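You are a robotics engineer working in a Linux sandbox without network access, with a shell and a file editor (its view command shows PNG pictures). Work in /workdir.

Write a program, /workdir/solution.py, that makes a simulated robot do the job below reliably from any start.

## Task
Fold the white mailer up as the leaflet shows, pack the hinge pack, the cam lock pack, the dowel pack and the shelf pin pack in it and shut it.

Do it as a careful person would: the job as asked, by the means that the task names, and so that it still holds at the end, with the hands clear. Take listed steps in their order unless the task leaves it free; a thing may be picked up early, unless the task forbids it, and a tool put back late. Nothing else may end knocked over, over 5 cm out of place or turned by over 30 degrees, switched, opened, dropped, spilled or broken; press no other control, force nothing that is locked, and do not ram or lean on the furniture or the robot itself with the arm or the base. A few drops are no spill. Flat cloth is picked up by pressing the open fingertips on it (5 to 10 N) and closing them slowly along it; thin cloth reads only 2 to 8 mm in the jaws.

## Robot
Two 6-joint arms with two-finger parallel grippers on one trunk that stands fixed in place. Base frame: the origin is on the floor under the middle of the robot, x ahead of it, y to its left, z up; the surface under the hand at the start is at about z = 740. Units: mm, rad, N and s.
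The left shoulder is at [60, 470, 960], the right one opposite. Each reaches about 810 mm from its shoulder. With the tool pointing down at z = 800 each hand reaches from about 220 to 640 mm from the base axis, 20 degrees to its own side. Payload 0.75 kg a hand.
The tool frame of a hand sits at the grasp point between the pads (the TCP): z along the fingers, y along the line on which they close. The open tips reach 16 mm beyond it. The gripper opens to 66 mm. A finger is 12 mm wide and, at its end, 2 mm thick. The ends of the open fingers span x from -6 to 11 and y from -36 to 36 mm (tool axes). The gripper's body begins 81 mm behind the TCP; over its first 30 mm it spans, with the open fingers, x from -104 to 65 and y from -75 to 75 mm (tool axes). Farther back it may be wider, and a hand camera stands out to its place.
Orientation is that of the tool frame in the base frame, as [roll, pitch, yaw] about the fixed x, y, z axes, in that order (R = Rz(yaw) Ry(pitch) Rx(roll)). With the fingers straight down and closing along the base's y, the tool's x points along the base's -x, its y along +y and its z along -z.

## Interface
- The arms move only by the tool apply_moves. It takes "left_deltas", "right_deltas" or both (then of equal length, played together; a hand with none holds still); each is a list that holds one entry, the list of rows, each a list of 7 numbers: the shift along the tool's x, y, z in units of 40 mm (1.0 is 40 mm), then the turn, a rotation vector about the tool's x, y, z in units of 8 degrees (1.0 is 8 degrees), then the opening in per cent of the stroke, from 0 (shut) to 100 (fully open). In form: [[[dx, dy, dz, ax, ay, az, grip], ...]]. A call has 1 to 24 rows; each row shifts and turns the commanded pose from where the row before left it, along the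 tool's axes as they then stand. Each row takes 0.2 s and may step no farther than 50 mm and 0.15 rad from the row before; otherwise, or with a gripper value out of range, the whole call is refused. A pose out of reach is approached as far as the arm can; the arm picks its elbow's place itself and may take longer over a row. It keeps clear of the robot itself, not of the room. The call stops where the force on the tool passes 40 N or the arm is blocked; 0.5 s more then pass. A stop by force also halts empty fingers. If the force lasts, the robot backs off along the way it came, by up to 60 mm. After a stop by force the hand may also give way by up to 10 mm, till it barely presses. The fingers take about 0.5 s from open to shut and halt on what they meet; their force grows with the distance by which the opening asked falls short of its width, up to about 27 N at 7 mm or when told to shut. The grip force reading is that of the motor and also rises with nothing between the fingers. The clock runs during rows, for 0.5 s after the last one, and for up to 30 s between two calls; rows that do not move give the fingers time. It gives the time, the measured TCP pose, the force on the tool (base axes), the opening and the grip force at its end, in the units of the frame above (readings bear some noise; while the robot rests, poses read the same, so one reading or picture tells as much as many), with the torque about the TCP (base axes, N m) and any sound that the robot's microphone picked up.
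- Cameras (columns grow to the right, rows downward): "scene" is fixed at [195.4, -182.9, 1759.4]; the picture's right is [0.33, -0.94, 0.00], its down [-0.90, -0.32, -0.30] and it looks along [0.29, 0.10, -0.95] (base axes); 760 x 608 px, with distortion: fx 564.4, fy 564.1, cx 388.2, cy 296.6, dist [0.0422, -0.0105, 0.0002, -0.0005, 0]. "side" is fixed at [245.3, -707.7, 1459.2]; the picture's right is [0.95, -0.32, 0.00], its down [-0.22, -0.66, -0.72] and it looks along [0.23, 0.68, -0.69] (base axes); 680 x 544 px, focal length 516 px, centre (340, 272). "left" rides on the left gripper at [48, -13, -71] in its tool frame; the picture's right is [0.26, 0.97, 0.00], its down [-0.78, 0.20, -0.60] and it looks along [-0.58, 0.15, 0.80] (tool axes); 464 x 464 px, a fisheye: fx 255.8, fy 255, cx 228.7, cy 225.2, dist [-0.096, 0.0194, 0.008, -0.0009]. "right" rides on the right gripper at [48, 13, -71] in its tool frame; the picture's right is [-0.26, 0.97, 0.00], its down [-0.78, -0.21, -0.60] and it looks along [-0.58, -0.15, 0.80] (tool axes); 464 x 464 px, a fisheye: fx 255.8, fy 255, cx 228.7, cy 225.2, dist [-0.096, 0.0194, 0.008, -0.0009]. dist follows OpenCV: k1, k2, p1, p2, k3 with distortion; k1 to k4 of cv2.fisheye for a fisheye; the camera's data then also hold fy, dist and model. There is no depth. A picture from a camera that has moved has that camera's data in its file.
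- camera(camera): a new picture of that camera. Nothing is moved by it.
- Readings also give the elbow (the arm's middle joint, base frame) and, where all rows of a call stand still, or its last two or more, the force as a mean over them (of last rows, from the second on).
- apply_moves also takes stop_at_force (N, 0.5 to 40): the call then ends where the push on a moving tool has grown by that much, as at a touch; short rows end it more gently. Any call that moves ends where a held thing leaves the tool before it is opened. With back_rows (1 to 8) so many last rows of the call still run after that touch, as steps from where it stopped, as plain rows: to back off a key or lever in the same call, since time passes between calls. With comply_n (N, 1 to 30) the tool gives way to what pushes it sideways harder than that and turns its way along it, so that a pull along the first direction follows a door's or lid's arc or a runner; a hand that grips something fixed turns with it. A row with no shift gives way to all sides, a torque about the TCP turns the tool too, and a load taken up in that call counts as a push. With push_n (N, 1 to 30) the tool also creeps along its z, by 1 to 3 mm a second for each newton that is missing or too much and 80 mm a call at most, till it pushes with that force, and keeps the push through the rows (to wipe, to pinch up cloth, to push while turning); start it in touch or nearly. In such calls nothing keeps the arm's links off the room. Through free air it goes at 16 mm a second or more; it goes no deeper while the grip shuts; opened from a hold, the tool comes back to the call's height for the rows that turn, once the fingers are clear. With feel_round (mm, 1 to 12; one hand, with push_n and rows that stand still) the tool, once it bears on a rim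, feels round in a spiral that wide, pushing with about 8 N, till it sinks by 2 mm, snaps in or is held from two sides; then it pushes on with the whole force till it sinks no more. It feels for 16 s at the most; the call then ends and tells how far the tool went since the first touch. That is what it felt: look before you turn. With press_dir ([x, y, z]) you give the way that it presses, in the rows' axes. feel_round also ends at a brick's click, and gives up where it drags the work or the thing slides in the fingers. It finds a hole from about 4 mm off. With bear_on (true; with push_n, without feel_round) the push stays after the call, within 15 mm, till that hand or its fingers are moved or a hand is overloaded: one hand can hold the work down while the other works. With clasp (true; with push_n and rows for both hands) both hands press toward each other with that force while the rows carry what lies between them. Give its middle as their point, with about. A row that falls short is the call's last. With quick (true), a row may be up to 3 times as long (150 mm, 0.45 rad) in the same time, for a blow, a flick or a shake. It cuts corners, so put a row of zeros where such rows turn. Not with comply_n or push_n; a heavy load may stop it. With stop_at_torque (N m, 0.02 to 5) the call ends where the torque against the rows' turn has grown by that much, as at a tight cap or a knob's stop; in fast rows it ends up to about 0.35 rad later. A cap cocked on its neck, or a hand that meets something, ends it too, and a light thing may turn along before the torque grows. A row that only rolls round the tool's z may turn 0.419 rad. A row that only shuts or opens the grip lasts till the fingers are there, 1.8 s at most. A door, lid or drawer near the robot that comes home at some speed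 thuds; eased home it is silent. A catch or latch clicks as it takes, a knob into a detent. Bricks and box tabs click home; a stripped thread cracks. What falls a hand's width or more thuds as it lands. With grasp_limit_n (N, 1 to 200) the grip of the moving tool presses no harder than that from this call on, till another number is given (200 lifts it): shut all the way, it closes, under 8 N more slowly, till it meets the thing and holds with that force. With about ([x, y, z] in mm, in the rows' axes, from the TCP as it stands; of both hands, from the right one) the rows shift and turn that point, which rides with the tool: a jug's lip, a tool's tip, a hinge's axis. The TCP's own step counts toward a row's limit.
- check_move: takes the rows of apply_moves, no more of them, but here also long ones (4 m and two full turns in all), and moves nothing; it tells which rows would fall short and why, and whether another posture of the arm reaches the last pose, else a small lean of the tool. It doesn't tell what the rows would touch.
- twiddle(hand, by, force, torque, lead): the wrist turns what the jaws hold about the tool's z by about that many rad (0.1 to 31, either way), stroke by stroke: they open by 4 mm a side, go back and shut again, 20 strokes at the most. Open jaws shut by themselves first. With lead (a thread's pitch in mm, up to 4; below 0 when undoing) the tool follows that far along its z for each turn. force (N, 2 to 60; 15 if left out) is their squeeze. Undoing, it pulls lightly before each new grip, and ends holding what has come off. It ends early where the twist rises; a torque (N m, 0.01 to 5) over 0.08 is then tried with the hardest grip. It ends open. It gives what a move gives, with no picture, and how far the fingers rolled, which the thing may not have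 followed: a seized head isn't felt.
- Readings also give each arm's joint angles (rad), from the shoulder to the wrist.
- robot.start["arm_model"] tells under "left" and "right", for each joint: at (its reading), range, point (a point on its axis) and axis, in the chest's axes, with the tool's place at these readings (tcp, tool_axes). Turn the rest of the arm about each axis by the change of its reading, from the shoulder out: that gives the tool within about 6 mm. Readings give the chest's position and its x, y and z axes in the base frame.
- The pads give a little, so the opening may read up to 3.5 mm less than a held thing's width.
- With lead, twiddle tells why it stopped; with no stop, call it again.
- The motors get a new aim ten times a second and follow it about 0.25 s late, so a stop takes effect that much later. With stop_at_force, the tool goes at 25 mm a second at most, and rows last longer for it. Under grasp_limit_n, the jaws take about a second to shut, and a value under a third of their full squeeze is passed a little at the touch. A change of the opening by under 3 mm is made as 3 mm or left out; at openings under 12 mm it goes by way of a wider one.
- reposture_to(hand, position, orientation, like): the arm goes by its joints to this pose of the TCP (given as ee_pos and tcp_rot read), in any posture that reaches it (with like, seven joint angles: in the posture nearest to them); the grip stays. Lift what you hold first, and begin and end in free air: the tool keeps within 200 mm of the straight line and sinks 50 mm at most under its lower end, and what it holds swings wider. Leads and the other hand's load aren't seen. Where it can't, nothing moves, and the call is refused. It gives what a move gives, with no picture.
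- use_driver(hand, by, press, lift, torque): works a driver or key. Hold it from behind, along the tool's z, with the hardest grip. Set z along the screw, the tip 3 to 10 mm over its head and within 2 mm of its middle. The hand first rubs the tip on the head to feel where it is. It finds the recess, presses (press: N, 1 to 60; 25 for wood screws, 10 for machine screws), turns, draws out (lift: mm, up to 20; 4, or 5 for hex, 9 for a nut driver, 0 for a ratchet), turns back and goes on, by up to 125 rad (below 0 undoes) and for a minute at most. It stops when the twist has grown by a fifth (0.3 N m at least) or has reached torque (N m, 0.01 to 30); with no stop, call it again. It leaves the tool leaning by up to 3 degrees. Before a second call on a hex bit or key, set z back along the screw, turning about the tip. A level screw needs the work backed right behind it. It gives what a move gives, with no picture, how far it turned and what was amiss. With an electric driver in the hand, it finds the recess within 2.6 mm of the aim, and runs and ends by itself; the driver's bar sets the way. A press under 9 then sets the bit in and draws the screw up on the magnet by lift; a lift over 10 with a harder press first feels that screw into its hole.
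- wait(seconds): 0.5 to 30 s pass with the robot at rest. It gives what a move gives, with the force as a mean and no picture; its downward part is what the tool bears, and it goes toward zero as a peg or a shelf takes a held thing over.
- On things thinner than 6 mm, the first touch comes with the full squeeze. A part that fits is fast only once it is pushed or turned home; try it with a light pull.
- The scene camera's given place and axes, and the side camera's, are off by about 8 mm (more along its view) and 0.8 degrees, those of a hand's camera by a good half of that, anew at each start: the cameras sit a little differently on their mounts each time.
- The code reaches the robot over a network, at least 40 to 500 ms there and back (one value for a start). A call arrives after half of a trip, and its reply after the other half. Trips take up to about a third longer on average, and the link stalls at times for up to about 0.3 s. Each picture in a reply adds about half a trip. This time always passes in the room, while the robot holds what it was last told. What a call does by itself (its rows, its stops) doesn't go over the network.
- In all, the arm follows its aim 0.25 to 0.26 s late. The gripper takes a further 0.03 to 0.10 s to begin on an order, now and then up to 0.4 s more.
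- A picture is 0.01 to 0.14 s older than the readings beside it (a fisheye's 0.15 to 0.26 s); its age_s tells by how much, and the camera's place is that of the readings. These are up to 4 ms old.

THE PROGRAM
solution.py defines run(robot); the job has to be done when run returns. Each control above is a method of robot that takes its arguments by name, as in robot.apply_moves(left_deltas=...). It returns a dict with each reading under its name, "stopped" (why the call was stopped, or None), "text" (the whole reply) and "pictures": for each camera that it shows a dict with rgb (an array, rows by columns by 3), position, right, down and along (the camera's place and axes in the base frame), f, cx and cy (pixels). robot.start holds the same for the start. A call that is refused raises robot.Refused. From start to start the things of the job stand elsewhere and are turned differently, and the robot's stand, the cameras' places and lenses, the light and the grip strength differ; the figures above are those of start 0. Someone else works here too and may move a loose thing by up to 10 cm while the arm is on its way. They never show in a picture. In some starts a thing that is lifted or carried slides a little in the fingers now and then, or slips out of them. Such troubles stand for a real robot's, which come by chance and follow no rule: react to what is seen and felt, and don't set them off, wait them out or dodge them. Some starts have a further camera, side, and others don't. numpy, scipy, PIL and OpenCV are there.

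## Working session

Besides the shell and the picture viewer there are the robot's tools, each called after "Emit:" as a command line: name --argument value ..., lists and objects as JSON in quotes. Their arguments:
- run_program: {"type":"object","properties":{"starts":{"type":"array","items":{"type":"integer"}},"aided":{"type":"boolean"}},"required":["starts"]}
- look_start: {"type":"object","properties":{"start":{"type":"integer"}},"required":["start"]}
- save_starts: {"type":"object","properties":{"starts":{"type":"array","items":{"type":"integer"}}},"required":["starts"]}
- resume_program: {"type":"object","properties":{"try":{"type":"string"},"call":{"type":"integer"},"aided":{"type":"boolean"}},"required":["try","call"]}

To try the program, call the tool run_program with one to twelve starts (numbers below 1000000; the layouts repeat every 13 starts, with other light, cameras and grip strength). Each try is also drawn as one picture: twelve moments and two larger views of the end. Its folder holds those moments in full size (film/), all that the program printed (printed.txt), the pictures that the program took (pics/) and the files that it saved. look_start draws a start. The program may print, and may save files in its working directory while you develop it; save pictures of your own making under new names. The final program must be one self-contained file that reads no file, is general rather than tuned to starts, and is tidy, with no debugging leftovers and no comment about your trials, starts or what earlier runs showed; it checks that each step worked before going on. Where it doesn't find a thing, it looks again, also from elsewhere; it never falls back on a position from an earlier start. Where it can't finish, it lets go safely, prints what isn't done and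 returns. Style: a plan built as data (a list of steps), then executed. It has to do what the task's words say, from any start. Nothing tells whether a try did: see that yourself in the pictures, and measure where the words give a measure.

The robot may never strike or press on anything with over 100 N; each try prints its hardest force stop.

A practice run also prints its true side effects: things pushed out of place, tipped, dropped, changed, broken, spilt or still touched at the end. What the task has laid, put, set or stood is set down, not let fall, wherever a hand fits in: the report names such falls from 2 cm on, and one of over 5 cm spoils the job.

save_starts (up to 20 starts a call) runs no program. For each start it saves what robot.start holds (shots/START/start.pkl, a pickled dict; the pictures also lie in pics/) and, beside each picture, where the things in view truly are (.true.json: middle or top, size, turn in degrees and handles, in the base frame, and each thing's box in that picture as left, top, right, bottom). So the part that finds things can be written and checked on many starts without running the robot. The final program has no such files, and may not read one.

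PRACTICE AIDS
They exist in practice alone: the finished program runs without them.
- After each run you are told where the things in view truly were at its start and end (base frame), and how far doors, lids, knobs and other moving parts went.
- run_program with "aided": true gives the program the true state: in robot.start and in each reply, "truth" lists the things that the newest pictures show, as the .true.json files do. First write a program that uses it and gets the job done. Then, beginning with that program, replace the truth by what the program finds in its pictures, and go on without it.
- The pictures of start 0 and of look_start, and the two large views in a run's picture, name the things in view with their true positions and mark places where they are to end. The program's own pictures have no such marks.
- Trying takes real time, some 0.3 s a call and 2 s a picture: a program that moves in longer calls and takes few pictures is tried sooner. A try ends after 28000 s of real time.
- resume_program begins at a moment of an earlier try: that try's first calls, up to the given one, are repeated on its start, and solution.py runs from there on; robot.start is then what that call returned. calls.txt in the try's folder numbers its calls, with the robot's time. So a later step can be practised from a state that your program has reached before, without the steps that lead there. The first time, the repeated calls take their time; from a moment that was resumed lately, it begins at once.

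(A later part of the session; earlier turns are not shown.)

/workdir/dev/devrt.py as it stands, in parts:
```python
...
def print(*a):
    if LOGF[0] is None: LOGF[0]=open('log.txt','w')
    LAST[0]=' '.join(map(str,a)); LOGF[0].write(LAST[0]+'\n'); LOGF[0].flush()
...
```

```bash
cd /workdir; cat dev/steps.py
```

```text
# ---------------------------------------------------------------- moving the mailer
def slide_blank(job, goal):
    """Drags the flat blank along the table under the fingers of both hands."""
    start, ways = job.mailer, {}
    count = int(max(np.hypot(goal.x - start.x, goal.y - start.y), 150 * abs(goal.yaw - start.yaw)) / 8) + 1
    poses = [Mailer(*pose) for pose in np.linspace((start.x, start.y, start.yaw), (goal.x, goal.y, goal.yaw), count + 1)]
    for hand in HANDS:
        R = aimed((0.1, 0.25 * SIDE[hand], -1), (-1, 0, 0))
        points = np.array([pose.at((125 * SIDE[hand], 48, CARD / 2 + 1)) for pose in poses])
        drag = np.gradient(points, axis=0)
        drag *= 1.6 / np.linalg.norm(drag, axis=1, keepdims=True)
        path = [Way(p, R, 0.0, 20.0, pull - 3 * UP) for p, pull in zip(points, drag)]
        ways[hand] = [lifted(path[0], 100, 40), lifted(path[0], 10), lifted(path[0], 0, 5), path[0]._replace(push=-3 * UP),
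                      *path, path[-1], path[-1]]
    job.go('over the blank', **{hand: path[:2] for hand, path in ways.items()})
    job.go('slide', **{hand: path[2:] for hand, path in ways.items()})
    job.mailer = Mailer(goal.x, goal.y, goal.yaw, start.folds)
    job.go('off the blank', **{hand: [lifted(path[-1], 0), lifted(path[-1], 10, 10), lifted(path[-1], 100)] for hand, path in ways.items()})


def front_grip(side, x, grip=0.0, wall=86.0, pivot=56.6, tilt=0.0, rise=0.0, pace=10.0, force=0.0):
    """The jaws round the upright front wall, with the mailer tilted up about a line across it."""
    turn, line = rx(-np.radians(tilt)), pivot * BACK
    point = on_panel('front', {'front': wall}, x, -56.6 - 36, 0.0)[0] + rise * UP
    way = side.way(line + turn @ (point - line), turn @ leaning(90 - wall, -BACK), -OUT, grip, None, pace)
    return way._replace(push=-force * UP)


def under_flap(side, x):
    """The way to the front wall beneath the overhanging tuck flap."""
    return [side.way((x, y, z), leaning(lean, -BACK), -heading(turn), 32.0, pace=pace)
            for y, z, lean, turn, pace in ((-80, 80, 22, 12, 40), (-62, 76, 24, 12, 12), (-57, 48, 16, 7, 12))]


def pinch_front(job, hand, x, wall=86.0):
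    side, locked = job.side(hand), 'right inner' in job.locked
    around = front_grip(side, x, 32.0 if locked else 44.0, wall, pace=12)
    way_in = under_flap(side, x) if locked else [lifted(around, 70, 40)]
    job.go('pinch the front wall', **{hand: job.toward(hand, way_in[0]) + way_in[1:] + [around]
                                      + [around._replace(grip=20.0)] * 2 + [around._replace(grip=0.0)] * 3})


def hold_front(job, hand, x=35.0):
    """Pinches the front wall and bears down on it."""
    pinch_front(job, hand, x, 92.0)
    job.go('bear down', **{hand: [front_grip(job.side(hand), x, wall=92.0, force=force) for force in (7, 14)]})


def off_front(job, hand):
    side, on, locked = job.side(hand), job.here(hand), 'right inner' in job.locked
    off = on._replace(grip=32.0 if locked else 40.0)
    way_out = under_flap(side, side.place_of(on)[0])[::-1] if locked else [lifted(off, 60, 20)]
    job.go('off the front wall', **{hand: [on, on._replace(grip=14.0), off, off] + way_out
                                    + (job.away(hand, way_out[-1]) if locked else [job.ready(hand)])})


def pin_wall(job, hand):
    """Feels for the top of a side wall, from the outside in, and bears down on it."""
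    side = job.side(hand)

    def on_top(x, z, force=0.0, pace=5.0):
        return side.way((x, -15, z), leaning(44, OUT), -BACK, pace=pace, press=-UP, force=force)

    job.go('beside the wall', **{hand: job.toward(hand, backed(on_top(95, 76), 60, 40)) + [on_top(95, 76, pace=15)]})
    for x in (94.5, 91.0):
        job.follow('pin the wall', hand, [on_top(x, 70), on_top(x, 66), on_top(x, 61.5, 4), on_top(x, 61.5, 14)])
        if side.place_of(job.body.arms[hand].tip())[2] > 55:
            return
        job.go('off the wall', **{hand: [on_top(108, 50), on_top(108, 76)]})
    raise Mishap('the top of the side wall was missed')


def lift_front(job, hand, pivot, degrees, x=24.0):
    """Lifts the mailer by its pinched front wall, so that a finger can get under its flaps. Gives the way down again."""
    side = job.side(hand)
    arc = [front_grip(side, x, pivot=pivot, tilt=tilt, pace=12) for tilt in np.linspace(0, degrees, 4)[1:]]
    job.go('lift the mailer', carrying=True, **{hand: arc})
    return arc[-2::-1] + [front_grip(side, x, rise=8), front_grip(side, x, pace=3)]


def shift_mailer(job, goal, hand='left'):
    pinch_front(job, hand, 24.0)
    job.mailer = Mailer(goal.x, goal.y, goal.yaw, job.mailer.folds)
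    job.go('set the mailer down', **{hand: lift_front(job, hand, 56.6, 5)})
    off_front(job, hand)


def bring_mailer(job, goal):
    """Moves the mailer to where the hands can work on it, unless it lies there."""
    for _ in range(4):
        if job.mailer.lies_at(goal, 17, 7):
            return
        (slide_blank if job.fold('front') < 70 else shift_mailer)(job, goal)
        job.observe()
    raise Mishap('the mailer would not move to its place')


# ---------------------------------------------------------------- folding the tray
def catch_ear(job, hand, hover):
    """Bends a flat front ear up so that it keeps a gap beneath it: one finger presses on the wall beside it,
    the other closes on its cut edge, hovering just above the table, and the hand tilts about the first."""
    side = job.side(hand)

    def way(degrees, width=66.0, grip=66.0, push=0.0, pace=8.0):
        return side.way((85, -79, CARD), leaning(-degrees, OUT), -BACK, width, -OUT, pace, -UP, push)._replace(grip=grip)

    for level in np.degrees((hover + np.array([0, 0.8, 1.6]) - CARD) / 66):
        job.go('over the ear', **{hand: [lifted(way(level), 60, 40), lifted(way(level), 8), way(level, pace=4),
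                                         way(level, push=7), way(level, push=14)]})
        if job.body.reply[hand + '_torque'] @ np.cross(side.axes @ OUT, UP) <= 0:
            break
        job.go('off the table', **{hand: [way(level), lifted(way(level), 8)]})
    job.go('close on the ear', squeeze=6, **{hand: [way(level, 62, 52, 14)] + [way(level, 59, 52, 14)] * 4})
    width = job.body.opening(hand)
    job.go('tilt', **{hand: [way(8, width, 52, 14, 6), way(32, width - 1, 50, 14, 12)]})
    job.go('off the ear', squeeze=200, **{hand: [way(32, width, 58, 4), way(32), way(32), lifted(way(16), 25, 20), lifted(way(0), 60)]})


def raise_front(job, hand):
    """Slips a finger under an ear and on under the front wall, and lifts that."""
    ear, other = hand + ' front ear', OTHER[hand]
    for hover in (0.6, 0.0, 1.2):
        if job.fold(ear) < 8:
            catch_ear(job, hand, hover)
            job.observe({ear: 16})
    if job.fold(ear) < 8:
        raise Mishap('an ear could not be lifted off the table')
    side = job.side(hand)

    def sweep(angle, pace, force):
        point, normal = on_panel('front', {'front': angle}, 76, -103.6)
        return side.spatula(point, 35, 10, pace, normal, force)

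    job.hold(other, (104, -20), leaning(25, OUT), force=15)
    job.go('under the ear', **{hand: [side.spatula((x, -101.6, z + job.attempt), 35, 10, pace) for x, z, pace in (
        (175, 50, 35), (158, 9, 15), (150, 5, 6), (130, 4, 6), (76, 4, 7))]})
    job.hold(other, (-40, -32), leaning(30, (1, 0.5, 0)), above=25)
    job.go('lift the front wall', **{hand: [sweep(a, 8, 6) for a in (15, 30, 45, 60, 75, 88, 94, 94)]})
    job.go('ease off', **{hand: [sweep(75, 12, 3), sweep(55, 12, 0), sweep(40, 12, 0), backed(sweep(40, 12, 0), 90, 20), job.ready(hand)]})
    job.let_go(other)


def straighten_ear(job, hand):
    """One finger holds the front wall upright while the other bends its ear back."""
    side = job.side(hand)

    def fork(y, turn, pace=8):
        return side.way((66, y, 39), UP, np.cross(heading(turn), UP), 66.0, -heading(turn), pace)

    job.go('astride the ear', **{hand: [lifted(fork(-108, 42), 60, 40), fork(-108, 42, 12)]})
    job.go('twist', **{hand: [fork(-85, 36), fork(-68, 16), fork(-67, -4, 12)]})
    job.dwell(4)
    job.go('untwist', **{hand: [fork(-68, 16, 16), fork(-85, 30, 12), fork(-104, 36, 12), lifted(fork(-104, 36), 50)]})


def set_front(job, hand):
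    """Bends the front wall so far over that it springs back to upright."""
    side, wrist, upto = job.side(hand), leaning(25, OUT), 140 + 3 * job.attempt

    def over(angle, force, pace=8):
        point, normal = on_panel('front', {'front': angle}, 28, -56.6 - 47)
        return side.way(point, wrist, -OUT, pace=pace, press=normal, force=force)

    job.hold(OTHER[hand], (35, 24), leaning(28, OUT), -OUT, 22)
    if job.fold(hand + ' front ear') > 3 and job.fold('front') < 65:
        straighten_ear(job, hand)
    before = side.way((28, -114, 34), wrist, -OUT, pace=12)
    job.go('before the front wall', **{hand: [lifted(before, 50), before]})
    job.go('push it over', **{hand: [side.way((28, -68, 42), wrist, -OUT, pace=8, press=BACK, force=5), over(105, 7), over(120, 7)]})
    job.go('push it over', **{hand: [over(130, 7), over(upto, 7)]})
    job.dwell(12)
    job.go('ease off', **{hand: [over(a, 0, 12) for a in (120, 100, 80)] + [backed(over(80, 0), 60), job.ready(hand)]})
    job.let_go(OTHER[hand])


def raise_back(job, hand):
    """Lifts the back wall by the lid and bends it so far over that it springs back to upright."""
    side, other, first = job.side(hand), OTHER[hand], 45

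    def sweep(angle, pace, force):
        point, normal = on_panel('lid', {'back': angle, 'lid': 4.0 * force}, 60, np.interp(angle, (60, 120), (236, 216)))
        return side.spatula(point, np.interp(angle, (5, 60, 100, 140), (33, 15, 15, 30)),
                            np.interp(angle, (10, 80, 140), (12, 25, 10)), pace, normal, force)

    if job.fold('back') < 22:
        pinch_front(job, other, 24.0)
        way_down = lift_front(job, other, 277, 22)
        job.go('under the lid', carrying=True, **{hand: [side.spatula((x, y, z + job.attempt), 33, 12, pace) for x, y, z, pace in (
            (140, 250, 70, 40), (105, 240, 6, 15), (62, 234, 4, 8))]})
        job.go('set the mailer down', **{other: way_down})
        off_front(job, other)
        job.hold(other, (0, -15), leaning(14, (1, -0.7, 0)), BACK, 26)
        for part in ((10, 20, 30), (45, 60), (75, 86)):
            job.go('lift the back wall', **{hand: [sweep(a, 16, 2.2) for a in part]})
        job.go('ease off', **{hand: [sweep(a, 25, 0) for a in (75, 60, 45, 36)]})
        job.let_go(other)
    else:
        first = min(job.fold('back') - 12, 45)
        job.go('behind the lid', **{hand: [backed(sweep(first, 20, 0), 130, 40), sweep(first, 20, 0)]})
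    job.hold(other, (178, 5), leaning(27, OUT), -OUT, 20, grip=60.0)
    job.go('push it over', **{hand: [sweep(a, 16, np.interp(a, (45, 90), (0, 2.4))) for a in (first, 45, 60, 75, 90, 105, 120, 133, 145)]})
    job.dwell(12)
    job.go('ease off', **{hand: [sweep(a, 25, 0) for a in (135, 120, 105, 90, 76)] + [backed(sweep(76, 20, 0), 110, 30), job.ready(hand)]})
    job.let_go(other)


def turn_ear(job, hand, wall):
    side, name, now = job.side(hand), 'right %s ear' % wall, job.fold('%s %s ear' % (hand, wall))
    end, turns = {'back': (1, (0, -10, -15, -15, -8, -8)), 'front': (-1, (-8, -8, -4, 0, 3, 3))}[wall]

    def behind(angle, force, pace=9):
        height, lean, turn, camera = (np.interp(angle, (-24, 10, 45, 75, 100, 132), values) for values in (
            (24, 24, 24, 24, 22, 15), (50, 50, 54, 54, 54, 54), turns, (225, 255, 255, 270, 270, 270)))
        point, normal = on_panel(name, {wall: 85, name: angle}, 95 + 40, end * (56.6 + height))
        return side.way(point, leaning(lean, heading(turn)), heading(camera), pace=pace, press=normal, force=force)

    first = behind(min(now - 12, -26), 0, 20)
    job.go('turn an ear in', **{hand: job.toward(hand, backed(first, 70, 40)) + [first]
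                                + [behind(a, 2.4) for a in (0, 25, 50, 75, 100, 116, 132 + 3 * job.attempt)]})
    job.dwell(6)
    job.go('ease off', **{hand: [behind(a, 0, 16) for a in (110, 85, 60)] + [backed(behind(60, 0), 70)]})


def turn_ears(job, hand):
    job.hold(OTHER[hand], (25, -8), leaning(13, (1, -0.8, 0)), BACK)
    for wall in ('back', 'front'):
        if job.fold('%s %s ear' % (hand, wall)) < 72:
            turn_ear(job, hand, wall)
    job.go('away', **{hand: [job.ready(hand)]})
    job.let_go(OTHER[hand])


def raise_side(job, hand):
    """Lifts a side flap off the table. The other hand is left holding the front wall upright."""
    side, other = job.side(hand), OTHER[hand]
    upright = [front_grip(job.side(other), 52.0, wall=91, force=force) for force in (0, 6, 12)]

    def sweep(angle, pace, force):
        point, normal = on_panel('right outer', {'right outer': angle}, 200, -30)
        return side.spatula(point, 33, 0, pace, normal, force)

    pinch_front(job, other, 52.0)
    if job.fold(hand + ' outer') > 36:
        job.go('bear down', **{other: upright})
        return
    way_down = lift_front(job, other, 56.6, 10, 52.0)
    job.go('under the side flap', carrying=True, **{hand: [side.spatula((x, -38, z + job.attempt), 33, 0, pace) for x, z, pace in (
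        (260, 70, 40), (240, 8, 15), (200, 7, 8))]})
    job.go('set the mailer down', **{other: way_down + upright})
    job.go('lift the side flap', **{hand: [sweep(a, 12, 3) for a in (15, 30, 45, 60, 75, 92)]})
    job.dwell(4)
    job.go('ease off', **{hand: [sweep(a, 20, 0) for a in (75, 60, 40)] + [backed(sweep(40, 20, 0), 40, 20), job.ready(hand)]})


def roll_over(job, hand):
    """The inner finger takes the side flap up and over the ears. If it is half rolled already, the outer one stands it up first."""
    side = job.side(hand)

    def over(outer, apex, reach, lean, force, grip=50.0, stroke=0.0):
        top = min(0.75 * apex, 86)
        folds = {'right outer': outer, 'right top': top, 'right inner': apex - top}
        point, normal = on_panel('right inner', folds, 164.4 + reach, -8)
        way = side.way(point, leaning(lean, OUT) - 0.2 * BACK, BACK, grip, -OUT, 6, normal, force)
        return way._replace(push=way.push + side.axes @ Mailer(0, 0, 0, folds).along(OUT, 'right inner') * stroke)

    def against(x, z, lean, grip=46.0, force=0.0):
        return side.way((x, -8, z), leaning(lean, OUT) - 0.2 * BACK, BACK, grip, OUT, 6, -OUT, force)

    if job.fold(hand + ' top') < 25:
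        behind = over(26, 0, 40, 12, 0)._replace(pace=20)
        way_in = [lifted(behind, 70), behind]
        way_up = [over(48, 0, 36, 14, 0), over(70, 5, 32, 16, 1.5), over(90, 15, 28, 18, 4), over(90, 40, 24, 18, 6),
                  over(90, 65, 22, 18, 7, stroke=1)]
    else:
        way_in = [lifted(against(156, 43, 12), 70, 40), against(152, 43, 18)]
        way_up = [against(130, 43, 19, 46, 2), against(114, 44, 19, 42, 2), against(101, 49, 18, 32, 2)]
    job.go('behind the side flap', **{hand: job.toward(hand, way_in[0]) + way_in[1:]})
    job.go('roll', **{hand: way_up[:3]})
    job.go('roll', **{hand: way_up[3:] + [over(90, 90, 24, 16, 7, 46, 3)]})


def stand_back_up(job, hand):
    """Pushes the lid forward till the back wall stands upright, so that the rolled wall can pass it."""
    side = job.side(hand)
    job.go('stand the back wall up', **{hand: [side.way((60, y, z), leaning(35, OUT), -BACK, pace=pace) for y, z, pace in (
        (110, 250, 30), (110, 200, 20), (75, 200, 10), (30, 200, 6))]})
    job.go('off the lid', **{hand: [side.way((60, 90, z), leaning(35, OUT), -BACK, pace=pace) for z, pace in ((200, 10), (260, 20))]
                             + [job.ready(hand)]})


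def latch_side(job, hand):
    """The jaws squeeze the rolled wall shut and stroke it down till its tabs click home."""
    side, clicks = job.side(hand), job.body.clicks

    def astride(z, grip, width, force=0.0, lean=0.0):
        return side.way((100.5 - width / 2, -8, z), leaning(lean, OUT) - 0.2 * BACK, BACK, grip, pace=5)._replace(push=-force * UP)

    def squeeze(z):
        return [astride(z, 34, 34), astride(z, 26, 26), astride(z, 0, 20), astride(z, 0, 14)] + [astride(z, 0, 10)] * 4

    def on_top(x, z, force=0.0, pace=5.0):
        return side.way((x, -12, z), leaning(22, -BACK), OUT, pace=pace, press=-UP, force=force)

    job.go('down the inner wall', **{hand: [astride(46, 42, 42, 5, 8), astride(30, 42, 42, 4, 2), astride(18, 42, 42, 2)]
                                     + [astride(13, 42, 42)] * 2})
    job.go('squeeze', **{hand: squeeze(13)})
    if job.body.opening(hand) > 11.5:
        job.go('squeeze', **{hand: [astride(13, 34, 26)] * 2 + squeeze(7)})
    for top in (13, 34):
        if top > 13:
            job.go('up the wall', **{hand: [astride(top, 22, 16)] + [astride(top, 0, 10)] * 4})
        job.go('stroke', squeeze=7, **{
            hand: [astride(top, 0, 10)] * 2 + [astride(top - 2, 0, 10, 5), astride(8, 0, 10, 9)] + [astride(4, 0, 10, 9)] * 2})
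        x = side.place_of(job.body.arms[hand].tip())[0] - 3.0
        job.go('open', squeeze=200, **{hand: [astride(6, 22, 16)] * 3})
        if job.body.clicks > clicks:
            break
    else:
        job.go('off the wall', **{hand: [astride(7, 66, 60)] * 3 + [backed(astride(7, 66, 60), 100, 10)]})
        raise Mishap('the tabs did not click')
    job.go('off the wall', **{hand: [astride(7, 36, 22)] * 2 + [backed(astride(7, 36, 22), 80, 15)]})
    job.go('over the wall', **{hand: [on_top(x, 90, pace=20)]})
    for x in (x, x - 3.5):
        job.follow('press the wall home', hand, [on_top(x, 72, pace=10), on_top(x, 63), on_top(x, 61.5, 10), on_top(x, 61.5, 22)])
        job.go('off the wall', **{hand: [on_top(x, 62), on_top(x, 72)]})
    job.go('away', **{hand: [on_top(x, 120, pace=30), job.ready(hand)]})


def roll_side(job, hand):
    other = OTHER[hand]
    raise_side(job, hand)
    roll_over(job, hand)
    off_front(job, other)
    if not job.locked:
        stand_back_up(job, other)
    latch_side(job, hand)
```

```bash
cd /workdir; cat dev/carry.py dev/lid.py
```

```text
# ---------------------------------------------------------------- handling the packs
PACK_LEAN, PACK_BITE, CLEARLY_SEEN = 20.0, 7.0, 0.55
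HAND_CORNERS = np.array([(-104, 0, -96), (65, 0, -76), (30, 77, -97), (30, -77, -97), (-30, 77, -97), (-30, -77, -97)])


def hand_for(pack):
    return 'left' if pack.y > 0 else 'right'


def corners_of(name, pack):
    length, width, _ = PACKS[name][0]
    return np.array([(u * length / 2, v * width / 2, 0) for u in (-1, 0, 1) for v in (-1, 1)]) @ rz(pack.yaw).T + (pack.x, pack.y, 0)


def on_blank(job, pack):
    """A pack in the blank's coordinates."""
    p, R = job.mailer.frame()
    x, y, _ = (np.array([pack.x, pack.y, 0]) - p) @ R
    return pack._replace(x=x, y=y, yaw=pack.yaw - job.mailer.yaw)


def in_tray(job, pack):
    pack = on_blank(job, pack)
    return abs(pack.x) < 98 and abs(pack.y) < 62 and 'right inner' in job.locked


def search_packs(job, *names):
    """Looks for packs on the table, from ever new places, till each has been seen clearly."""
    found = {}
    for view in job.body.look_round():
        for name in names:
            pack = find_pack(view, name, name in job.fallen)
            if pack and not in_tray(job, pack) and (name not in found or pack.score > found[name].score):
                found[name] = pack
        if all(name in found and found[name].score > CLEARLY_SEEN for name in names):
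            break
    for name in names:
        job.packs[name] = found.get(name)


def pack_grip(name, pack, yaw, lean):
    """The open jaws round a pack, with the hand camera toward one of its ends and the wrist leaning to the other.
    At the longest stretch they take it by its near end."""
    ahead = rz(yaw) @ OUT
    point = np.array([pack.x, pack.y, TABLE + pack.level + PACK_BITE]) + (18.0 if lean < -40 else 0.0) * ahead
    return Way(point, aimed(-leaning(lean, -ahead), ahead), min(PACKS[name][0][1] + 20, 66.0), 10.0)


def ease_of(arm, way):
    """How much room (about rad) a grip and the way down to it leave to the joints' stops and the robot's platform."""
    corners = way.p + HAND_CORNERS @ way.R.T
    platform = np.min(np.maximum(corners[:, 0] - 181, corners[:, 2] - 839)) / 100
    return min(arm.room(way.p, way.R), arm.room(way.p + 70 * UP, way.R), platform, 0.3)


def choose_grip(job, name, leans):
    """The first lean at which a pack is within easy reach, and the better of its two ends."""
    pack = job.packs[name]
    arm = job.body.arms[hand_for(pack)]
    for lean in leans:
        ease, yaw = max((ease_of(arm, pack_grip(name, pack, yaw, lean)), yaw) for yaw in (pack.yaw, pack.yaw + np.pi))
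        if ease > 0.05:
            return yaw, lean
    return None


def holds(job, hand, name):
    return -5 < job.body.opening(hand) - PACKS[name][0][1] < 3


def take_pack(job, name, leans):
    """Looks at a pack from just above, grips and lifts it. Gives the hand, and the pack's place and the lean of that grip."""
    for _ in range(4):
        pack = job.packs[name]
        choice = pack and choose_grip(job, name, leans)
        if not choice:
            break
        hand, (yaw, lean) = hand_for(pack), choice
        above = lifted(pack_grip(name, pack, yaw, lean), 55, 15)
        job.go('over the pack', **{hand: job.travel(hand, above) + [above] * 2})
        seen = find_pack(job.body.look(hand), name, name in job.fallen)
        if seen is None or seen.score < 0.5:
            search_packs(job, name)
            continue
        turn = (seen.yaw - yaw + np.pi / 2) % np.pi - np.pi / 2
        job.packs[name] = seen = seen._replace(yaw=yaw + turn)
        if np.hypot(seen.x - pack.x, seen.y - pack.y) < 15 and abs(turn) < 0.25:
            around = pack_grip(name, seen, seen.yaw, lean)
            shut = around._replace(grip=0.0)
            job.go('grip', **{hand: [lifted(around, 30, 10), around, around] + [shut] * 4 + [lifted(shut, 12, 6)]})
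            if holds(job, hand, name):
                return hand, seen, lean
            job.go('off the pack', **{hand: [around, around, above]})
    raise Mishap('the %s could not be picked up' % name)


def carry_pack(job, hand, name, origin, ways, goal):
    """Carries the held pack along the way points and sets it down. Where the way is blocked, it is put back."""
    ways = [way._replace(grip=0.0) for way in ways]

    def set_down(way):
        shut = way._replace(grip=0.0)
        job.go('set down', **{hand: [lifted(shut, 8, 10), lifted(shut, 0, 3)] + [shut._replace(push=-3 * UP)] * 2})
        job.go('let go', **{hand: [way._replace(grip=PACKS[name][0][1] + 9)] * 3})

    try:
        job.go('carry', carrying=True, **{hand: ways})
    except Mishap:
        if holds(job, hand, name):
            nearest = np.argmin([np.linalg.norm(way.p - job.here(hand).p) for way in ways])
            job.go('carry back', carrying=True, **{hand: ways[nearest::-1]})
            set_down(origin)
        else:
            job.fallen.add(name)
        raise
    if not holds(job, hand, name):
        job.fallen.add(name)
        raise Mishap('the %s slipped out of the fingers' % name)
    set_down(goal)


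def in_the_way(name, pack):
    """Whether a pack lies where the blank or the hands pass low over the table."""
    x, y, _ = np.abs(corners_of(name, pack).T)
    return bool(np.any((x < 635) & (y < 292) | (np.abs(x - 335) < 50) & (y < 378)))


def free_spot(job, hand, name, lean):
    """The nearest place that is out of the way and where the held pack is easy to take again."""
    pack, arm = job.packs[name], job.body.arms[hand]
    others = [other for key, other in job.packs.items() if key != name and other]
    spots = [Pack(x, -y * SIDE[hand], pack.yaw + turn) for x in range(280, 581, 20) for y in range(320, 481, 20)
             for turn in np.radians(np.arange(-90, 91, 30))]
    for spot in sorted(spots, key=lambda s: np.hypot(s.x - pack.x, s.y - pack.y) + 30 * abs(s.yaw - pack.yaw)):
        if (not any(in_the_way(name, spot._replace(x=spot.x + dx, y=spot.y + 10 * SIDE[hand])) for dx in (-8, 8))
                and all(np.hypot(spot.x - other.x, spot.y - other.y) > 105 for other in others)
                and ease_of(arm, pack_grip(name, spot, spot.yaw, lean)) > 0.15
                and max(ease_of(arm, pack_grip(name, spot, spot.yaw + turn, PACK_LEAN)) for turn in (0, np.pi)) > 0.25):
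            return spot
    return pack


def set_aside(job, name):
    """Moves a pack to a better place on the table."""
    hand, pack, lean = take_pack(job, name, [5, PACK_LEAN, -15, 35, -30, -45])
    job.packs[name] = spot = free_spot(job, hand, name, lean)
    origin, goal = (pack_grip(name, place, place.yaw, lean) for place in (pack, spot))
    carry_pack(job, hand, name, origin, [lifted(origin, 32, 10), lifted(goal, 32, 20)], goal)
    job.go('off the pack', **{hand: [lifted(job.here(hand), 55, 15)]})


def lies_aside(job, name):
    return bool(job.packs[name] and not in_the_way(name, job.packs[name]) and choose_grip(job, name, [PACK_LEAN]))


def make_room(job):
    for name in PACKS:
        if job.packs[name] and not lies_aside(job, name):
            set_aside(job, name)


def spot_in_tray(job, hand, name):
    """The packs go in two stacks of two, each on its hand's side if there is room."""
    for side in (SIDE[hand], -SIDE[hand]):
        stack = [(key, pack) for key, pack in job.stowed.items() if pack.x * side > 0]
        if not stack:
            return Pack(side * (53 - PACKS[name][0][1] / 2), 3.0, 0.0, CARD)
        if len(stack) == 1:
            key, below = stack[0]
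            return Pack(below.x, 3.0, 0.0, below.level + PACKS[key][0][2])
    raise Unfinished('there is no room in the mailer')


def slide_pack(job, pack, x, y):
    """Feels for the top of a pack that lies by a side wall and drags it away. Places are in the blank's coordinates."""
    hand, inside = 'left' if pack.x < 0 else 'right', abs(pack.x) < 98
    start = np.array([min(abs(pack.x), 78) if inside else max(abs(pack.x), 114), np.clip(pack.y, -25, 6)])
    side, goal = job.side(hand), np.array([x * SIDE[hand], y])

    def way(place, z, pace=5.0):
        wrist = leaning(np.interp(place[1], (-25, 3), (2, PACK_LEAN)), -BACK) + (-0.2 if inside else 0.2) * OUT
        return side.way((*place, z), wrist, BACK, pace=pace, press=-UP)

    pin_wall(job, OTHER[hand])
    job.go('over the pack', **{hand: job.toward(hand, way(start, 95, 30)) + [way(start, 54, 10)]})
    for z in range(50, 8, -3):
        job.go('feel for the pack', **{hand: [way(start, z)]})
        if job.body.reply[hand + '_ft_force'][2] > 7:
            break
    pull = side.axes @ np.append(5 * unit(goal - start), -9)
    job.go('slide the pack', **{hand: [way(place, z)._replace(push=pull) for place in np.linspace(start, goal, 3)]})
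    job.go('off the pack', **{hand: [way(goal, z), way(goal, z + 14), way(goal - (0, 12), 95, 20)]})
    job.let_go(OTHER[hand])


def in_tray_way(job, hand, x, y, z, pace=10.0):
    return job.side(hand).way((x * SIDE[hand], y, z), leaning(PACK_LEAN, -BACK), BACK, None, pace=pace)


def put_in_tray(job, hand, name, origin, ways):
    spot = job.spots[name]
    goal = in_tray_way(job, hand, spot.x, spot.y, spot.level + PACK_BITE)
    carry_pack(job, hand, name, origin, ways + [lifted(goal, 12, 10)], goal)
    job.placed.add(name)
    job.go('out of the tray', **{hand: [in_tray_way(job, hand, spot.x, y, z, pace) for y, z, pace in ((-6, 68, 10), (-13, 90, 20))]
                                 + job.away(hand, goal)})


def settle_pack(job, name, pack):
    """A pack that has fallen into the tray is drawn toward its spot, or from there taken up and set down properly."""
    spot, hand, turn = job.spots[name], 'left' if pack.x < 0 else 'right', pack.yaw % np.pi - np.pi / 2
    if spot.level > CARD and abs(pack.x - spot.x) > 20:
        slide_pack(job, pack, np.clip(pack.x, -52, 52), spot.y)
    elif abs(pack.x - spot.x) > 10 or abs(pack.y - spot.y) > 6 + spot.level:
        slide_pack(job, pack, spot.x, spot.y)
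    elif abs(turn) < 0.5:
        around = in_tray_way(job, hand, pack.x, pack.y, spot.level + PACK_BITE)
        around = around._replace(R=rz(turn) @ around.R, grip=PACKS[name][0][1] + 14)
        above = in_tray_way(job, hand, pack.x, -13, 90, 30)._replace(grip=around.grip)
        job.go('grip', **{hand: job.toward(hand, above) + [lifted(around, 30, 10), around, around] + [around._replace(grip=0.0)] * 4})
        put_in_tray(job, hand, name, around, [lifted(around, 14, 6), in_tray_way(job, hand, spot.x, -6, 68)])


def stow_pack(job, name):
    job.placed.discard(name)
    if job.astray:
        return settle_pack(job, name, job.astray)
    near = job.packs[name] and on_blank(job, job.packs[name])
    if near and abs(near.x) < 215 and abs(near.y) < 100:
        slide_pack(job, near, 235 * np.sign(near.x), near.y)
        search_packs(job, name)
    if job.packs[name] and not choose_grip(job, name, [PACK_LEAN]):
        set_aside(job, name)
    hand, pack, lean = take_pack(job, name, [PACK_LEAN])
    job.spots[name] = spot = spot_in_tray(job, hand, name)
    origin, s = pack_grip(name, pack, pack.yaw, lean), SIDE[hand]
    put_in_tray(job, hand, name, origin, [lifted(origin, 47, 12)] + [in_tray_way(job, hand, *way) for way in (
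        (330 * s, -22, 54, 25), (230 * s, -13, 54, 25), (200 * s, -13, 90, 20), (spot.x, -13, 90, 30), (spot.x, -6, 68, 12))])


def views_of_tray(job, spot):
    """Pictures of the tray: from round about, then from just above a spot in it."""
    yield from job.observe()
    for hand in HANDS:
        beside, above = (in_tray_way(job, hand, x, -25, 100, 25)._replace(grip=50.0) for x in (200 * SIDE[hand], spot.x))
        job.go('over the tray', **{hand: job.toward(hand, beside) + [above] * 3})
        view = job.body.look(hand)
        job.go('away', **{hand: job.away(hand, beside)})
        yield view

# ---------------------------------------------------------------- shutting the lid
def lean_lid_back(job, hand):
    """A lid that leans forward would jam its wing on the side wall."""
    side = job.side(hand)

    def before(angle, force=0.0, pace=10.0):
        point, normal = on_panel('lid', {**job.mailer.folds, 'lid': angle}, 70, 115.3 + 66, 1.0)
        return side.way(point, leaning(70, heading(-32)), -BACK, pace=pace, press=-normal, force=force)

    first = before(job.fold('lid') + 16, pace=20)
    job.go('lean the lid back', **{hand: job.toward(hand, backed(first, 110, 40)) + [first, before(0, 1.5)] + [before(-14, 3)] * 5})
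    job.go('off the lid', **{hand: [before(0), first, backed(first, 110)]})
    job.mailer = job.mailer.folded({'lid': 0.0})


def bend_wing(job, hand):
    """Pushes a wing of the lid so far round that it springs back to square."""
    side = job.side(hand)

    def behind(angle, force, pace=9.0):
        lid = job.fold('lid') + force * np.interp(angle, (0, 40, 100, 160), (2.6, 1.6, 0.0, -2.9))
        reach, height = np.interp(angle, (100, 150), (39, 42)), np.interp(angle, (75, 120), (58, 66))
        point, normal = on_panel('right wing', {**job.mailer.folds, 'lid': lid, 'right wing': angle}, 87.5 + reach, 115.3 + height)
        turn = np.interp(angle, (-26, 10, 160), (8, -26, -34))
        return side.way(point, leaning(70, heading(turn)), -BACK, pace=pace, press=normal, force=force)

    first, upto = job.fold(hand + ' wing') - 26, 159 + 4 * job.attempt
    hold_front(job, OTHER[hand])
    if job.fold('lid') > 5 and job.fold(hand + ' wing') < 12:
        lean_lid_back(job, hand)
    job.go('behind the wing', **{hand: job.toward(hand, backed(behind(first, 0), 70, 40)) + [behind(first, 0, 20)]})
    job.go('bend the wing', **{hand: [behind(a, 3.0) for a in (0, 25, 50, 75, 100, 120, 140, upto) if a > first]})
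    job.dwell(6)
    job.go('ease off', **{hand: [behind(a, 0, 14) for a in (140, 115, 90, 70)] + [backed(behind(70, 0), 70), job.ready(hand)]})
    off_front(job, OTHER[hand])


def bend_flap(job, hand):
    """Pinches the tuck flap by its corner and turns it over."""
    side, first = job.side(hand), job.fold('flap')

    def pinch(angle, grip=0.0, pace=10.0):
        folds = {**job.mailer.folds, 'flap': angle}
        along = Mailer(0, 0, 0, folds).along(BACK, 'flap')
        return side.way(on_panel('flap', folds, 54, 225.5 + 17, 0.0)[0], 0.47 * along + 0.88 * OUT, along, grip, pace=pace)

    hold_front(job, OTHER[hand])
    job.go('pinch the flap', **{hand: job.toward(hand, backed(pinch(first, 40), 100, 30)) + [pinch(first, 40, 15)] * 2 + [pinch(first)] * 3})
    job.go('bend the flap', **{hand: [pinch(a, pace=20) for a in (20, 40, 60, 80, 94 + 4 * job.attempt) if a > first]})
    job.dwell(4)
    job.go('ease off', **{hand: [pinch(a, pace=30) for a in (75, 52)] + [pinch(52, 24)] * 3})
    job.go('off the flap', **{hand: [backed(pinch(52, 24), 70, 15)] + job.away(hand, pinch(52))})
    off_front(job, OTHER[hand])


def tuck_lid(job, hand, x=-28.0):
    """The jaws go over the lid's front crease: one finger steers the tuck flap in while the other brings the lid down."""
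    side = job.side(hand)

    def jaws(point, finger, lean, grip, push):
        wrist = leaning(lean, -BACK) + 0.3 * OUT
        way = side.way(point, wrist, np.cross(wrist, leaning(90 + lean, -BACK)), grip, finger, 7.0)
        return way._replace(push=side.axes @ (0.0, *push))

    def on_flap(lid, flap, push=(0.0, 0.0)):
        lean = lid - np.degrees(np.arccos((29 * np.sin(np.radians(flap)) + 2) / 42))
        return jaws(on_panel('flap', {'back': 90, 'lid': lid, 'flap': flap}, x, 225.5 + 29)[0], -BACK, max(lean, 0), 42.0, push)

    def on_lid(lid, lean, grip, force):
        point, normal = on_panel('lid', {'back': 90, 'lid': lid}, x, 225.5 - 40)
        return jaws(point, BACK, lean, grip, force * normal[1:])

    pin_wall(job, OTHER[hand])
    first = on_flap(job.fold('lid'), job.fold('flap'))
    over = lifted(first, 22, 30)
    job.go('over the flap', **{hand: job.toward(hand, over._replace(p=over.p + side.axes @ (190, -20, 0))) + [over, lifted(first, 6, 10)]})
    job.follow('steer the flap in', hand, [on_flap(*pose) for pose in (
        (10, 68), (18, 77, (0, -1)), (27, 86, (0, -2)), (36, 95, (0, -2)), (44, 104, (2, -3)), (50, 112, (3, -3)), (55, 117, (3, -3)),
        (60, 118, (3, -3)), (65, 116, (3, -3)), (69, 112, (2, -3))) if pose[0] > job.fold('lid')])
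    job.follow('bring the lid down', hand, [on_lid(70, 20, 54, 5), on_lid(71, 16, 66, 6), on_lid(76, 10, 66, 7), on_lid(80, 6, 66, 8)])
    job.go('off the lid', **{hand: [lifted(job.here(hand), 6, 4), lifted(job.here(hand), 75, 12), job.ready(hand)]})
    job.let_go(OTHER[hand])


def press_lid(job, hand):
    side, lid = job.side(hand), job.fold('lid')

    def on_lid(angle, force):
        point = on_panel('lid', {'back': 90, 'lid': angle}, 20, 225.5 - 16)[0]
        return side.way(point, leaning(12, OUT), -BACK, pace=6, press=-UP, force=force)

    job.go('over the lid', **{hand: job.toward(hand, lifted(on_lid(lid, 0), 40)) + [lifted(on_lid(lid, 0), 6, 12)]})
    job.follow('press the lid home', hand, [on_lid(angle, force + job.attempt) for angle, force in ((82, 2), (87, 3), (90, 4), (90.5, 4))])
    job.dwell(8)
    job.go('off the lid', **{hand: [lifted(job.here(hand), 4, 4), lifted(job.here(hand), 60, 20), job.ready(hand)]})
    job.dwell(10)
```

```bash
cd /workdir; cat dev/plan.py dev/devrt.py
```

```text
# ---------------------------------------------------------------- checking
def mailer_found(job):
    return job.mailer is not None


def packs_found(job):
    return all(job.packs.get(name) for name in PACKS)


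def room_made(job):
    search_packs(job, *PACKS)
    job.observe()
    return all(lies_aside(job, name) for name in PACKS)


def folded(job, folds):
    """folds: for each crease that has been worked on, the angle to hope for and the least that will do."""
    job.observe({name: usual for name, (usual, _) in folds.items()})
    return all(least is None or job.fold(name) >= least for name, (_, least) in folds.items())


def latched(job, hand):
    """The narrow top of a rolled wall hardly shows, so the folds on both sides of it are judged together."""
    wall = [hand + part for part in (' outer', ' top', ' inner', ' front ear', ' back ear')]
    square = dict.fromkeys(wall + ['front', 'back'], 90.0)
    job.observe(square)
    if job.fold(wall[0]) < 84 or job.fold(wall[1]) + job.fold(wall[2]) < 164:
        return False
    job.mailer = job.mailer.folded(square)
    job.locked.update(square)
    return True


def stowed(job, name):
    """In the tray's shade a faint match will do, if it is where the pack was set down."""
    if name not in job.spots:
        search_packs(job, name)
        return False
    spot, matches = job.spots[name], []

    def on_spot(pack):
        return np.hypot(*np.subtract(on_blank(job, pack), spot)[:2]) < 12

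    def clear_of_walls(pack):
        return np.all(np.abs(corners_of(name, on_blank(job, pack))[:, :2] - (0, 4)) < (83, 54))

    for view in views_of_tray(job, spot):
        pack = find_pack(view, name, name in job.fallen, {CARD, spot.level})
        if pack and in_tray(job, pack):
            matches.append(pack)
            if pack.score > CLEARLY_SEEN:
                break
    best = max(matches, key=lambda pack: pack.score + 0.25 * on_spot(pack), default=None)
    if best and (name in job.placed and on_spot(best) or job.attempt > 1 and best.score > CLEARLY_SEEN and clear_of_walls(best)):
        job.stowed[name], job.astray = on_blank(job, best), None
        return True
    search_packs(job, name)
    job.astray = on_blank(job, best) if best and not (job.packs[name] and job.packs[name].score > best.score) else None
    return False


# ---------------------------------------------------------------- the plan
# A step: what it does, where the mailer has to lie for it, the action and the check, each with its arguments.
Step = namedtuple('Step', 'what place action check')
ATTEMPTS = 4
PLAN = [
    Step('find the mailer', None, (calibrate,), (mailer_found,)),
    Step('find the packs', None, (search_packs, *PACKS), (packs_found,)),
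    Step('make room', None, (make_room,), (room_made,)),
    Step('raise the front wall', ASKEW, (raise_front, 'left'), (folded, {'front': (48, 30), 'left front ear': (18, None)})),
    Step('set the front wall upright', ASKEW, (set_front, 'left'), (folded, {'front': (84, 76), 'left front ear': (-18, None)})),
    Step('raise the back wall', ASKEW, (raise_back, 'right'), (folded, {'back': (82, 72), 'lid': (9, None)})),
    *[Step('turn the %s ears in' % hand, SQUARE, (turn_ears, hand), (folded, {
        hand + ' front ear': (80, 62), hand + ' back ear': (80, 62), 'front': (80, None), 'back': (78, None)})) for hand in HANDS],
    *[Step('roll the %s side wall' % hand, SQUARE, (roll_side, hand), (latched, hand)) for hand in HANDS],
    *[Step('pack the ' + name, SQUARE, (stow_pack, name), (stowed, name)) for name in PACKS],
    Step('fold the left wing', SQUARE, (bend_wing, 'left'), (folded, {'left wing': (95, 88)})),
    Step('fold the tuck flap', SQUARE, (bend_flap, 'right'), (folded, {'flap': (52, 42)})),
    Step('fold the right wing', SQUARE, (bend_wing, 'right'), (folded, {'right wing': (95, 88)})),
    Step('tuck the lid in', None, (tuck_lid, 'right'), (folded, {'lid': (80, 68), 'flap': (98, None)})),
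    Step('press the lid shut', None, (press_lid, 'right'), (folded, {'lid': (90, 88), 'flap': (90, None)})),
]


def has_worked(job, step):
    check, *wanted = step.check
    try:
        return check(job, *wanted)
    except Mishap:
        job.retreat()
        return check(job, *wanted)


def carry_out(job, step):
    """Tries a step till its check holds."""
    action, *arguments = step.action
    for job.attempt in range(ATTEMPTS):
        try:
            if step.place:
                bring_mailer(job, step.place)
            action(job, *arguments)
        except Mishap as mishap:
            print('Trouble while trying to %s: %s.' % (step.what, mishap))
            job.retreat()
        if has_worked(job, step):
            return
    raise Unfinished('it did not work in %d attempts' % ATTEMPTS)


def run(robot):
    job = Job(robot)
    for number, step in enumerate(PLAN):
        try:
            carry_out(job, step)
        except (Mishap, Unfinished) as trouble:
            with suppress(Mishap):
                job.retreat()
            print('Could not %s: %s.' % (step.what, trouble))
            print('Not done: %s.' % '; '.join(step.what for step in PLAN[number:]))
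            return
    print('The mailer is folded, packed and shut.')

# development runtime (not part of the final program)
import pickle, base64, time, zlib, traceback
np.set_printoptions(suppress=True,precision=1,linewidth=200)
say=print; LOGF=[None]; SPY=[None]; FINE=[0]; LAST=['']
def print(*a):
    if LOGF[0] is None: LOGF[0]=open('log.txt','w')
    LAST[0]=' '.join(map(str,a)); LOGF[0].write(LAST[0]+'\n'); LOGF[0].flush()
NAMES={'front wall':'front','back wall':'back','lid':'lid','tuck flap':'flap',**{h+a:h+b for h in HANDS for a,b in ((' front ear',' front ear'),(' back ear',' back ear'),(' outer wall',' outer'),(' wall top',' top'),(' inner wall',' inner'),(' lid wing',' wing'))}}
def short(k): return k if k in('lid','flap','front','back') else ''.join(w[0] for w in k.split())
class Spy:
    def __init__(s,robot,n=0): s.r=robot; s.n=n; s.start=robot.start; s.Refused=robot.Refused; s.truth={}; s.all={}; s.job=None; s.tag=''; s.time=0
    def __getattr__(s,k):
        f=getattr(s.r,k)
        def g(**a):
            r=f(**a); s.n+=1; s.time=r.get('time',s.time)
            if r.get('truth') is not None: s.truth={t['name'].replace('white mailer ',''):t for t in r['truth']}; s.all.update(s.truth)
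            if k=='camera' and s.job is not None:
                c=a['camera']; b=s.job.body; pic=dict(r['pictures'][c]); pic['rgb']=cv2.imencode('.png',pic['rgb'])[1]
                pickle.dump(dict(n=s.n,tag=s.tag,cam=c,pic=pic,truth=s.truth,pose=b.arms[c].camera(b.arms[c].reading) if c in HANDS else b.fixed[c],mailer=flat(s.job.mailer),
                    tips={h:tuple(b.arms[h].tip()) for h in HANDS},open={h:b.reply[h+'_opening'] for h in HANDS}),open('pics.pkl','ab'))
            elif k!='camera' and k!='check_move':
                extra=[l for l in r['text'].splitlines() if not re.match(r"^(time|(left|right)_(ee_pos|tcp_rot|ft_force|mean force|torque|opening|grip_force|joint angles|elbow)|(left|right) joints allow a turn about the tool's z of|chest position|chest axes|stops so far): [-0-9.,\[\] e]*$",l)]
                extra=[l for l in extra if not l.startswith('stops so far')]
                if extra: print('   [%d]'%s.n,extra)
            return r
        return g
def flat(o):
    if isinstance(o,Way): return ('@Way',[flat(v) for v in o])
    if isinstance(o,Pack): return ('@Pack',list(o))
    if isinstance(o,dict): return {k:flat(v) for k,v in o.items()}
    if isinstance(o,list): return [flat(v) for v in o]
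    if type(o).__name__ in('Body','Arm','Mailer','Job'): return ('@'+type(o).__name__,flat(o.__dict__))
    return o
def unflat(o):
    if isinstance(o,tuple) and len(o)==2 and isinstance(o[0],str) and o[0][0]=='@':
        C=globals()[o[0][1:]]
        if C in (Way,Pack): return C(*[unflat(v) for v in o[1]])
        x=C.__new__(C); x.__dict__.update(unflat(o[1])); return x
    if isinstance(o,dict): return {k:unflat(v) for k,v in o.items()}
    if isinstance(o,list): return [unflat(v) for v in o]
    return o
def ckpt(job,number):
    b=job.body; r,rep=b.robot,b.reply; b.robot=None; b.reply={k:v for k,v in rep.items() if k not in('pictures','truth')}
    open('ck_%s.pkl'%number,'wb').write(zlib.compress(pickle.dumps(dict(n=SPY[0].n,job=flat(job),done=number)))); b.robot,b.reply=r,rep
def tr(T=None):
    T=SPY[0].truth if T is None else T; m=T.get('white mailer')
    return (('M[%d %d %d] %d t%s '%(*m['centre'],m['yaw'],m['tilt'])) if m else '')+' '.join(('%s=%.1f' if FINE[0] else '%s=%.0f')%(short(NAMES[k]),t['now']) for k,t in sorted(T.items()) if k in NAMES and (abs(t['now'])>1.6))
def rep(job,tag,hands):
    b=job.body; p,R=job.mailer.frame(); s=''
    for h in hands:
        a=b.arms[h]; t=a.tip().p
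        s+=' | %s %s e%s F%s o%.0f'%(h[0],(R.T@(t-p)+[0,0,CARD/2]).round(),(R.T@(t-a.tip(a.aim).p)).round(),(R.T@np.array(b.reply[h+'_ft_force'])).round(),b.reply[h+'_opening'])
    print('%d %s%s  %s'%(SPY[0].n,tag,re.sub(r'\.(?=[\] ])','',s),tr()))
def look(job,*cams): return [job.body.look(c) for c in cams if c in HANDS or c in job.body.fixed]
PEEK={}
_go=Job.go
SPLIT=set()
def go(job,doing,**moves):
    hs=[h for h in HANDS if h in moves]
    if doing in SPLIT and len(hs)==1 and len(moves[hs[0]])>1:
        for w in moves[hs[0]]: go(job,doing,**{**moves,hs[0]:[w]})
        return
    try: _go(job,doing,**moves)
    finally:
        if doing!='look': rep(job,doing,[h for h in HANDS if h in moves])
    if doing in PEEK: SPY[0].tag=doing; look(job,*PEEK[doing])
Job.go=go
_follow=follow_mailer
def follow_mailer(views,before,hopes,*a):
    t=time.process_time(); M,c=_follow(views,before,hopes,*a); T=SPY[0].all; m=T.get('white mailer'); s=''
    if m: s='off(%.0f %.0f %.1f)'%(M.x-m['centre'][0],M.y-m['centre'][1],np.degrees(M.yaw)-m['yaw'])+(' TILT%d'%m['tilt'] if m['tilt'] else '')
    tf={NAMES[k]:t['now'] for k,t in T.items() if k in NAMES}
    s+=' '+' '.join('%s=%.0f%s'%(short(k),f,'' if k not in tf else '/%.0f%s'%(tf[k],'!' if abs(f-tf[k])>7 else '')) for k,f in M.folds.items() if k in hopes or abs(f-tf.get(k,f))>7)
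    print('  see %d c%.2f M(%.0f %.0f %.0f) %s'%(SPY[0].n,c,M.x,M.y,np.degrees(M.yaw),s)); return M,c
_observe=Job.observe
def observe(job,hopes=None):
    SPY[0].all={}; SPY[0].tag='see'; r=_observe(job,hopes); SPY[0].tag=''; return r
Job.observe=observe
def begin(robot):
    if RESUME:
        c=pickle.loads(zlib.decompress(base64.b64decode(RESUME))); spy=Spy(robot,c['n']); job=unflat(c['job']); job.body.robot=spy; relock(job); first=c['done']+1
    else:
        spy=Spy(robot); job=Job(spy); first=0
    spy.job=job; SPY[0]=spy; return job,first
def relock(job):
    job.__dict__.setdefault('spots',{}); job.__dict__.setdefault('astray',None); job.__dict__.setdefault('placed',set()); job.__dict__.setdefault('fallen',set())
    if not hasattr(job,'locked'):
        job.locked=set()
        for h in HANDS:
            if job.fold(h+' inner')>80:
                sq={**dict.fromkeys([h+p for p in (' outer',' top',' inner',' front ear',' back ear')],90.),'front':90.,'back':90.}; job.locked.update(sq); job.mailer=job.mailer.folded(sq)
def packs_text(job):
    T=SPY[0].all; s=''
    for n,p in job.packs.items():
        if n in job.stowed: p=job.stowed[n]; s+=' %s:IN(%.0f %.0f %.0f l%.0f s%.2f)'%(n[0],p.x,p.y,np.degrees(p.yaw),p.level,p.score)
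        elif p: s+=' %s:(%.0f %.0f %.0f s%.2f)'%(n[0],p.x,p.y,np.degrees(p.yaw),p.score)
        if n in T: s+='T%s%s'%(np.array(T[n]['centre'],int),' TILT' if T[n].get('tilt') else '')
    return s
def run(robot):
    job,first=begin(robot)
    try:
        for number,step in list(enumerate(PLAN))[first:LAST_STEP+1]:
            carry_out(job,step); ckpt(job,number)
            print('@%d %s: call %d, %d s, attempts %d%s'%(number,step.what,SPY[0].n,SPY[0].time,job.attempt+1,packs_text(job) if 'pack' in step.what or 'room' in step.what else ''))
        after(job)
    except (Mishap,Unfinished) as e:
        print('UNFINISHED at',number,step.what,e)
    except Exception: print(" | ".join(l.strip() for l in traceback.format_exc().splitlines() if not set(l)<=set(" ~^"))[-420:])
    say(LAST[0][:200])
def after(job): pass
LAST_STEP=99
```

```bash
cd /workdir; for s in 43 44 45 46 47 48 49 50; do echo "== $s"; grep -E "^@|Trouble|UNFIN" runs/083_start$s/log.txt | grep -v "attempts 1" | cut -c1-220| head -10; grep "  see" runs/083_start$s/log.txt | tail -1; done; cat tmp/pk.sh; ls runs/083_start43 runs/083_start43/film | head -50
```

```text
== 43
  see 418 c0.60 M(375 -4 -90) off(-3 -2 -0.1) lid=91 flap=77
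== 44
  see 431 c0.56 M(373 1 -89) off(-0 3 0.0) lid=92 flap=74
== 45
  see 404 c0.57 M(374 1 -90) off(-2 -0 -0.2) lid=92 flap=90
== 46
  see 414 c0.60 M(383 1 -89) off(-1 -1 0.6) lid=91/91 flap=90
== 47
  see 416 c0.60 M(370 1 -90) off(1 -2 0.2) lid=91 flap=76
== 48
  see 396 c0.59 M(376 2 -90) off(3 2 0.1) lid=92 flap=71
== 49
  see 417 c0.55 M(374 2 -90) off(0 1 -0.2) lid=90 flap=75
== 50
  see 414 c0.60 M(371 4 -89) off(-2 0 1.0) lid=90 flap=92
grep -E "CHECK|slide the pack|Trouble|UNFIN|Error|^@1[4-8]|stopped|set down" runs/$1/log.txt | sed -E 's/ (lbe|lfe|rbe|rfe|lo|ro|rt|ri|front|li|lt|back|lid)=[0-9]+//g; s/ \(the readings.*//' | tr -s ' ' | cut -c1-290
runs/083_start43:
calls.txt
ck_0.pkl
ck_1.pkl
ck_10.pkl
ck_11.pkl
ck_12.pkl
ck_13.pkl
ck_14.pkl
ck_15.pkl
ck_16.pkl
ck_17.pkl
ck_18.pkl
ck_2.pkl
ck_3.pkl
ck_4.pkl
ck_5.pkl
ck_6.pkl
ck_7.pkl
ck_8.pkl
ck_9.pkl
film
film.png
log.txt
pics
pics.pkl
printed.txt
solution.py

runs/083_start43/film:
00_0s.png
01_41s.png
02_101s.png
03_157s.png
04_243s.png
05_355s.png
06_512s.png
07_613s.png
08_744s.png
09_867s.png
10_1010s.png
11_1145s.png
```

```bash
cd /workdir; ls start0/pics; python3 - <<'E'
import glob,pickle,cv2,numpy as np
# find a good leaflet picture
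print(glob.glob('tmp/*leaf*'))
E
```

```text
000_left.json
000_left.png
000_right.json
000_right.png
000_scene.json
000_scene.png
000_side.json
000_side.png
['tmp/leaf.png']
```

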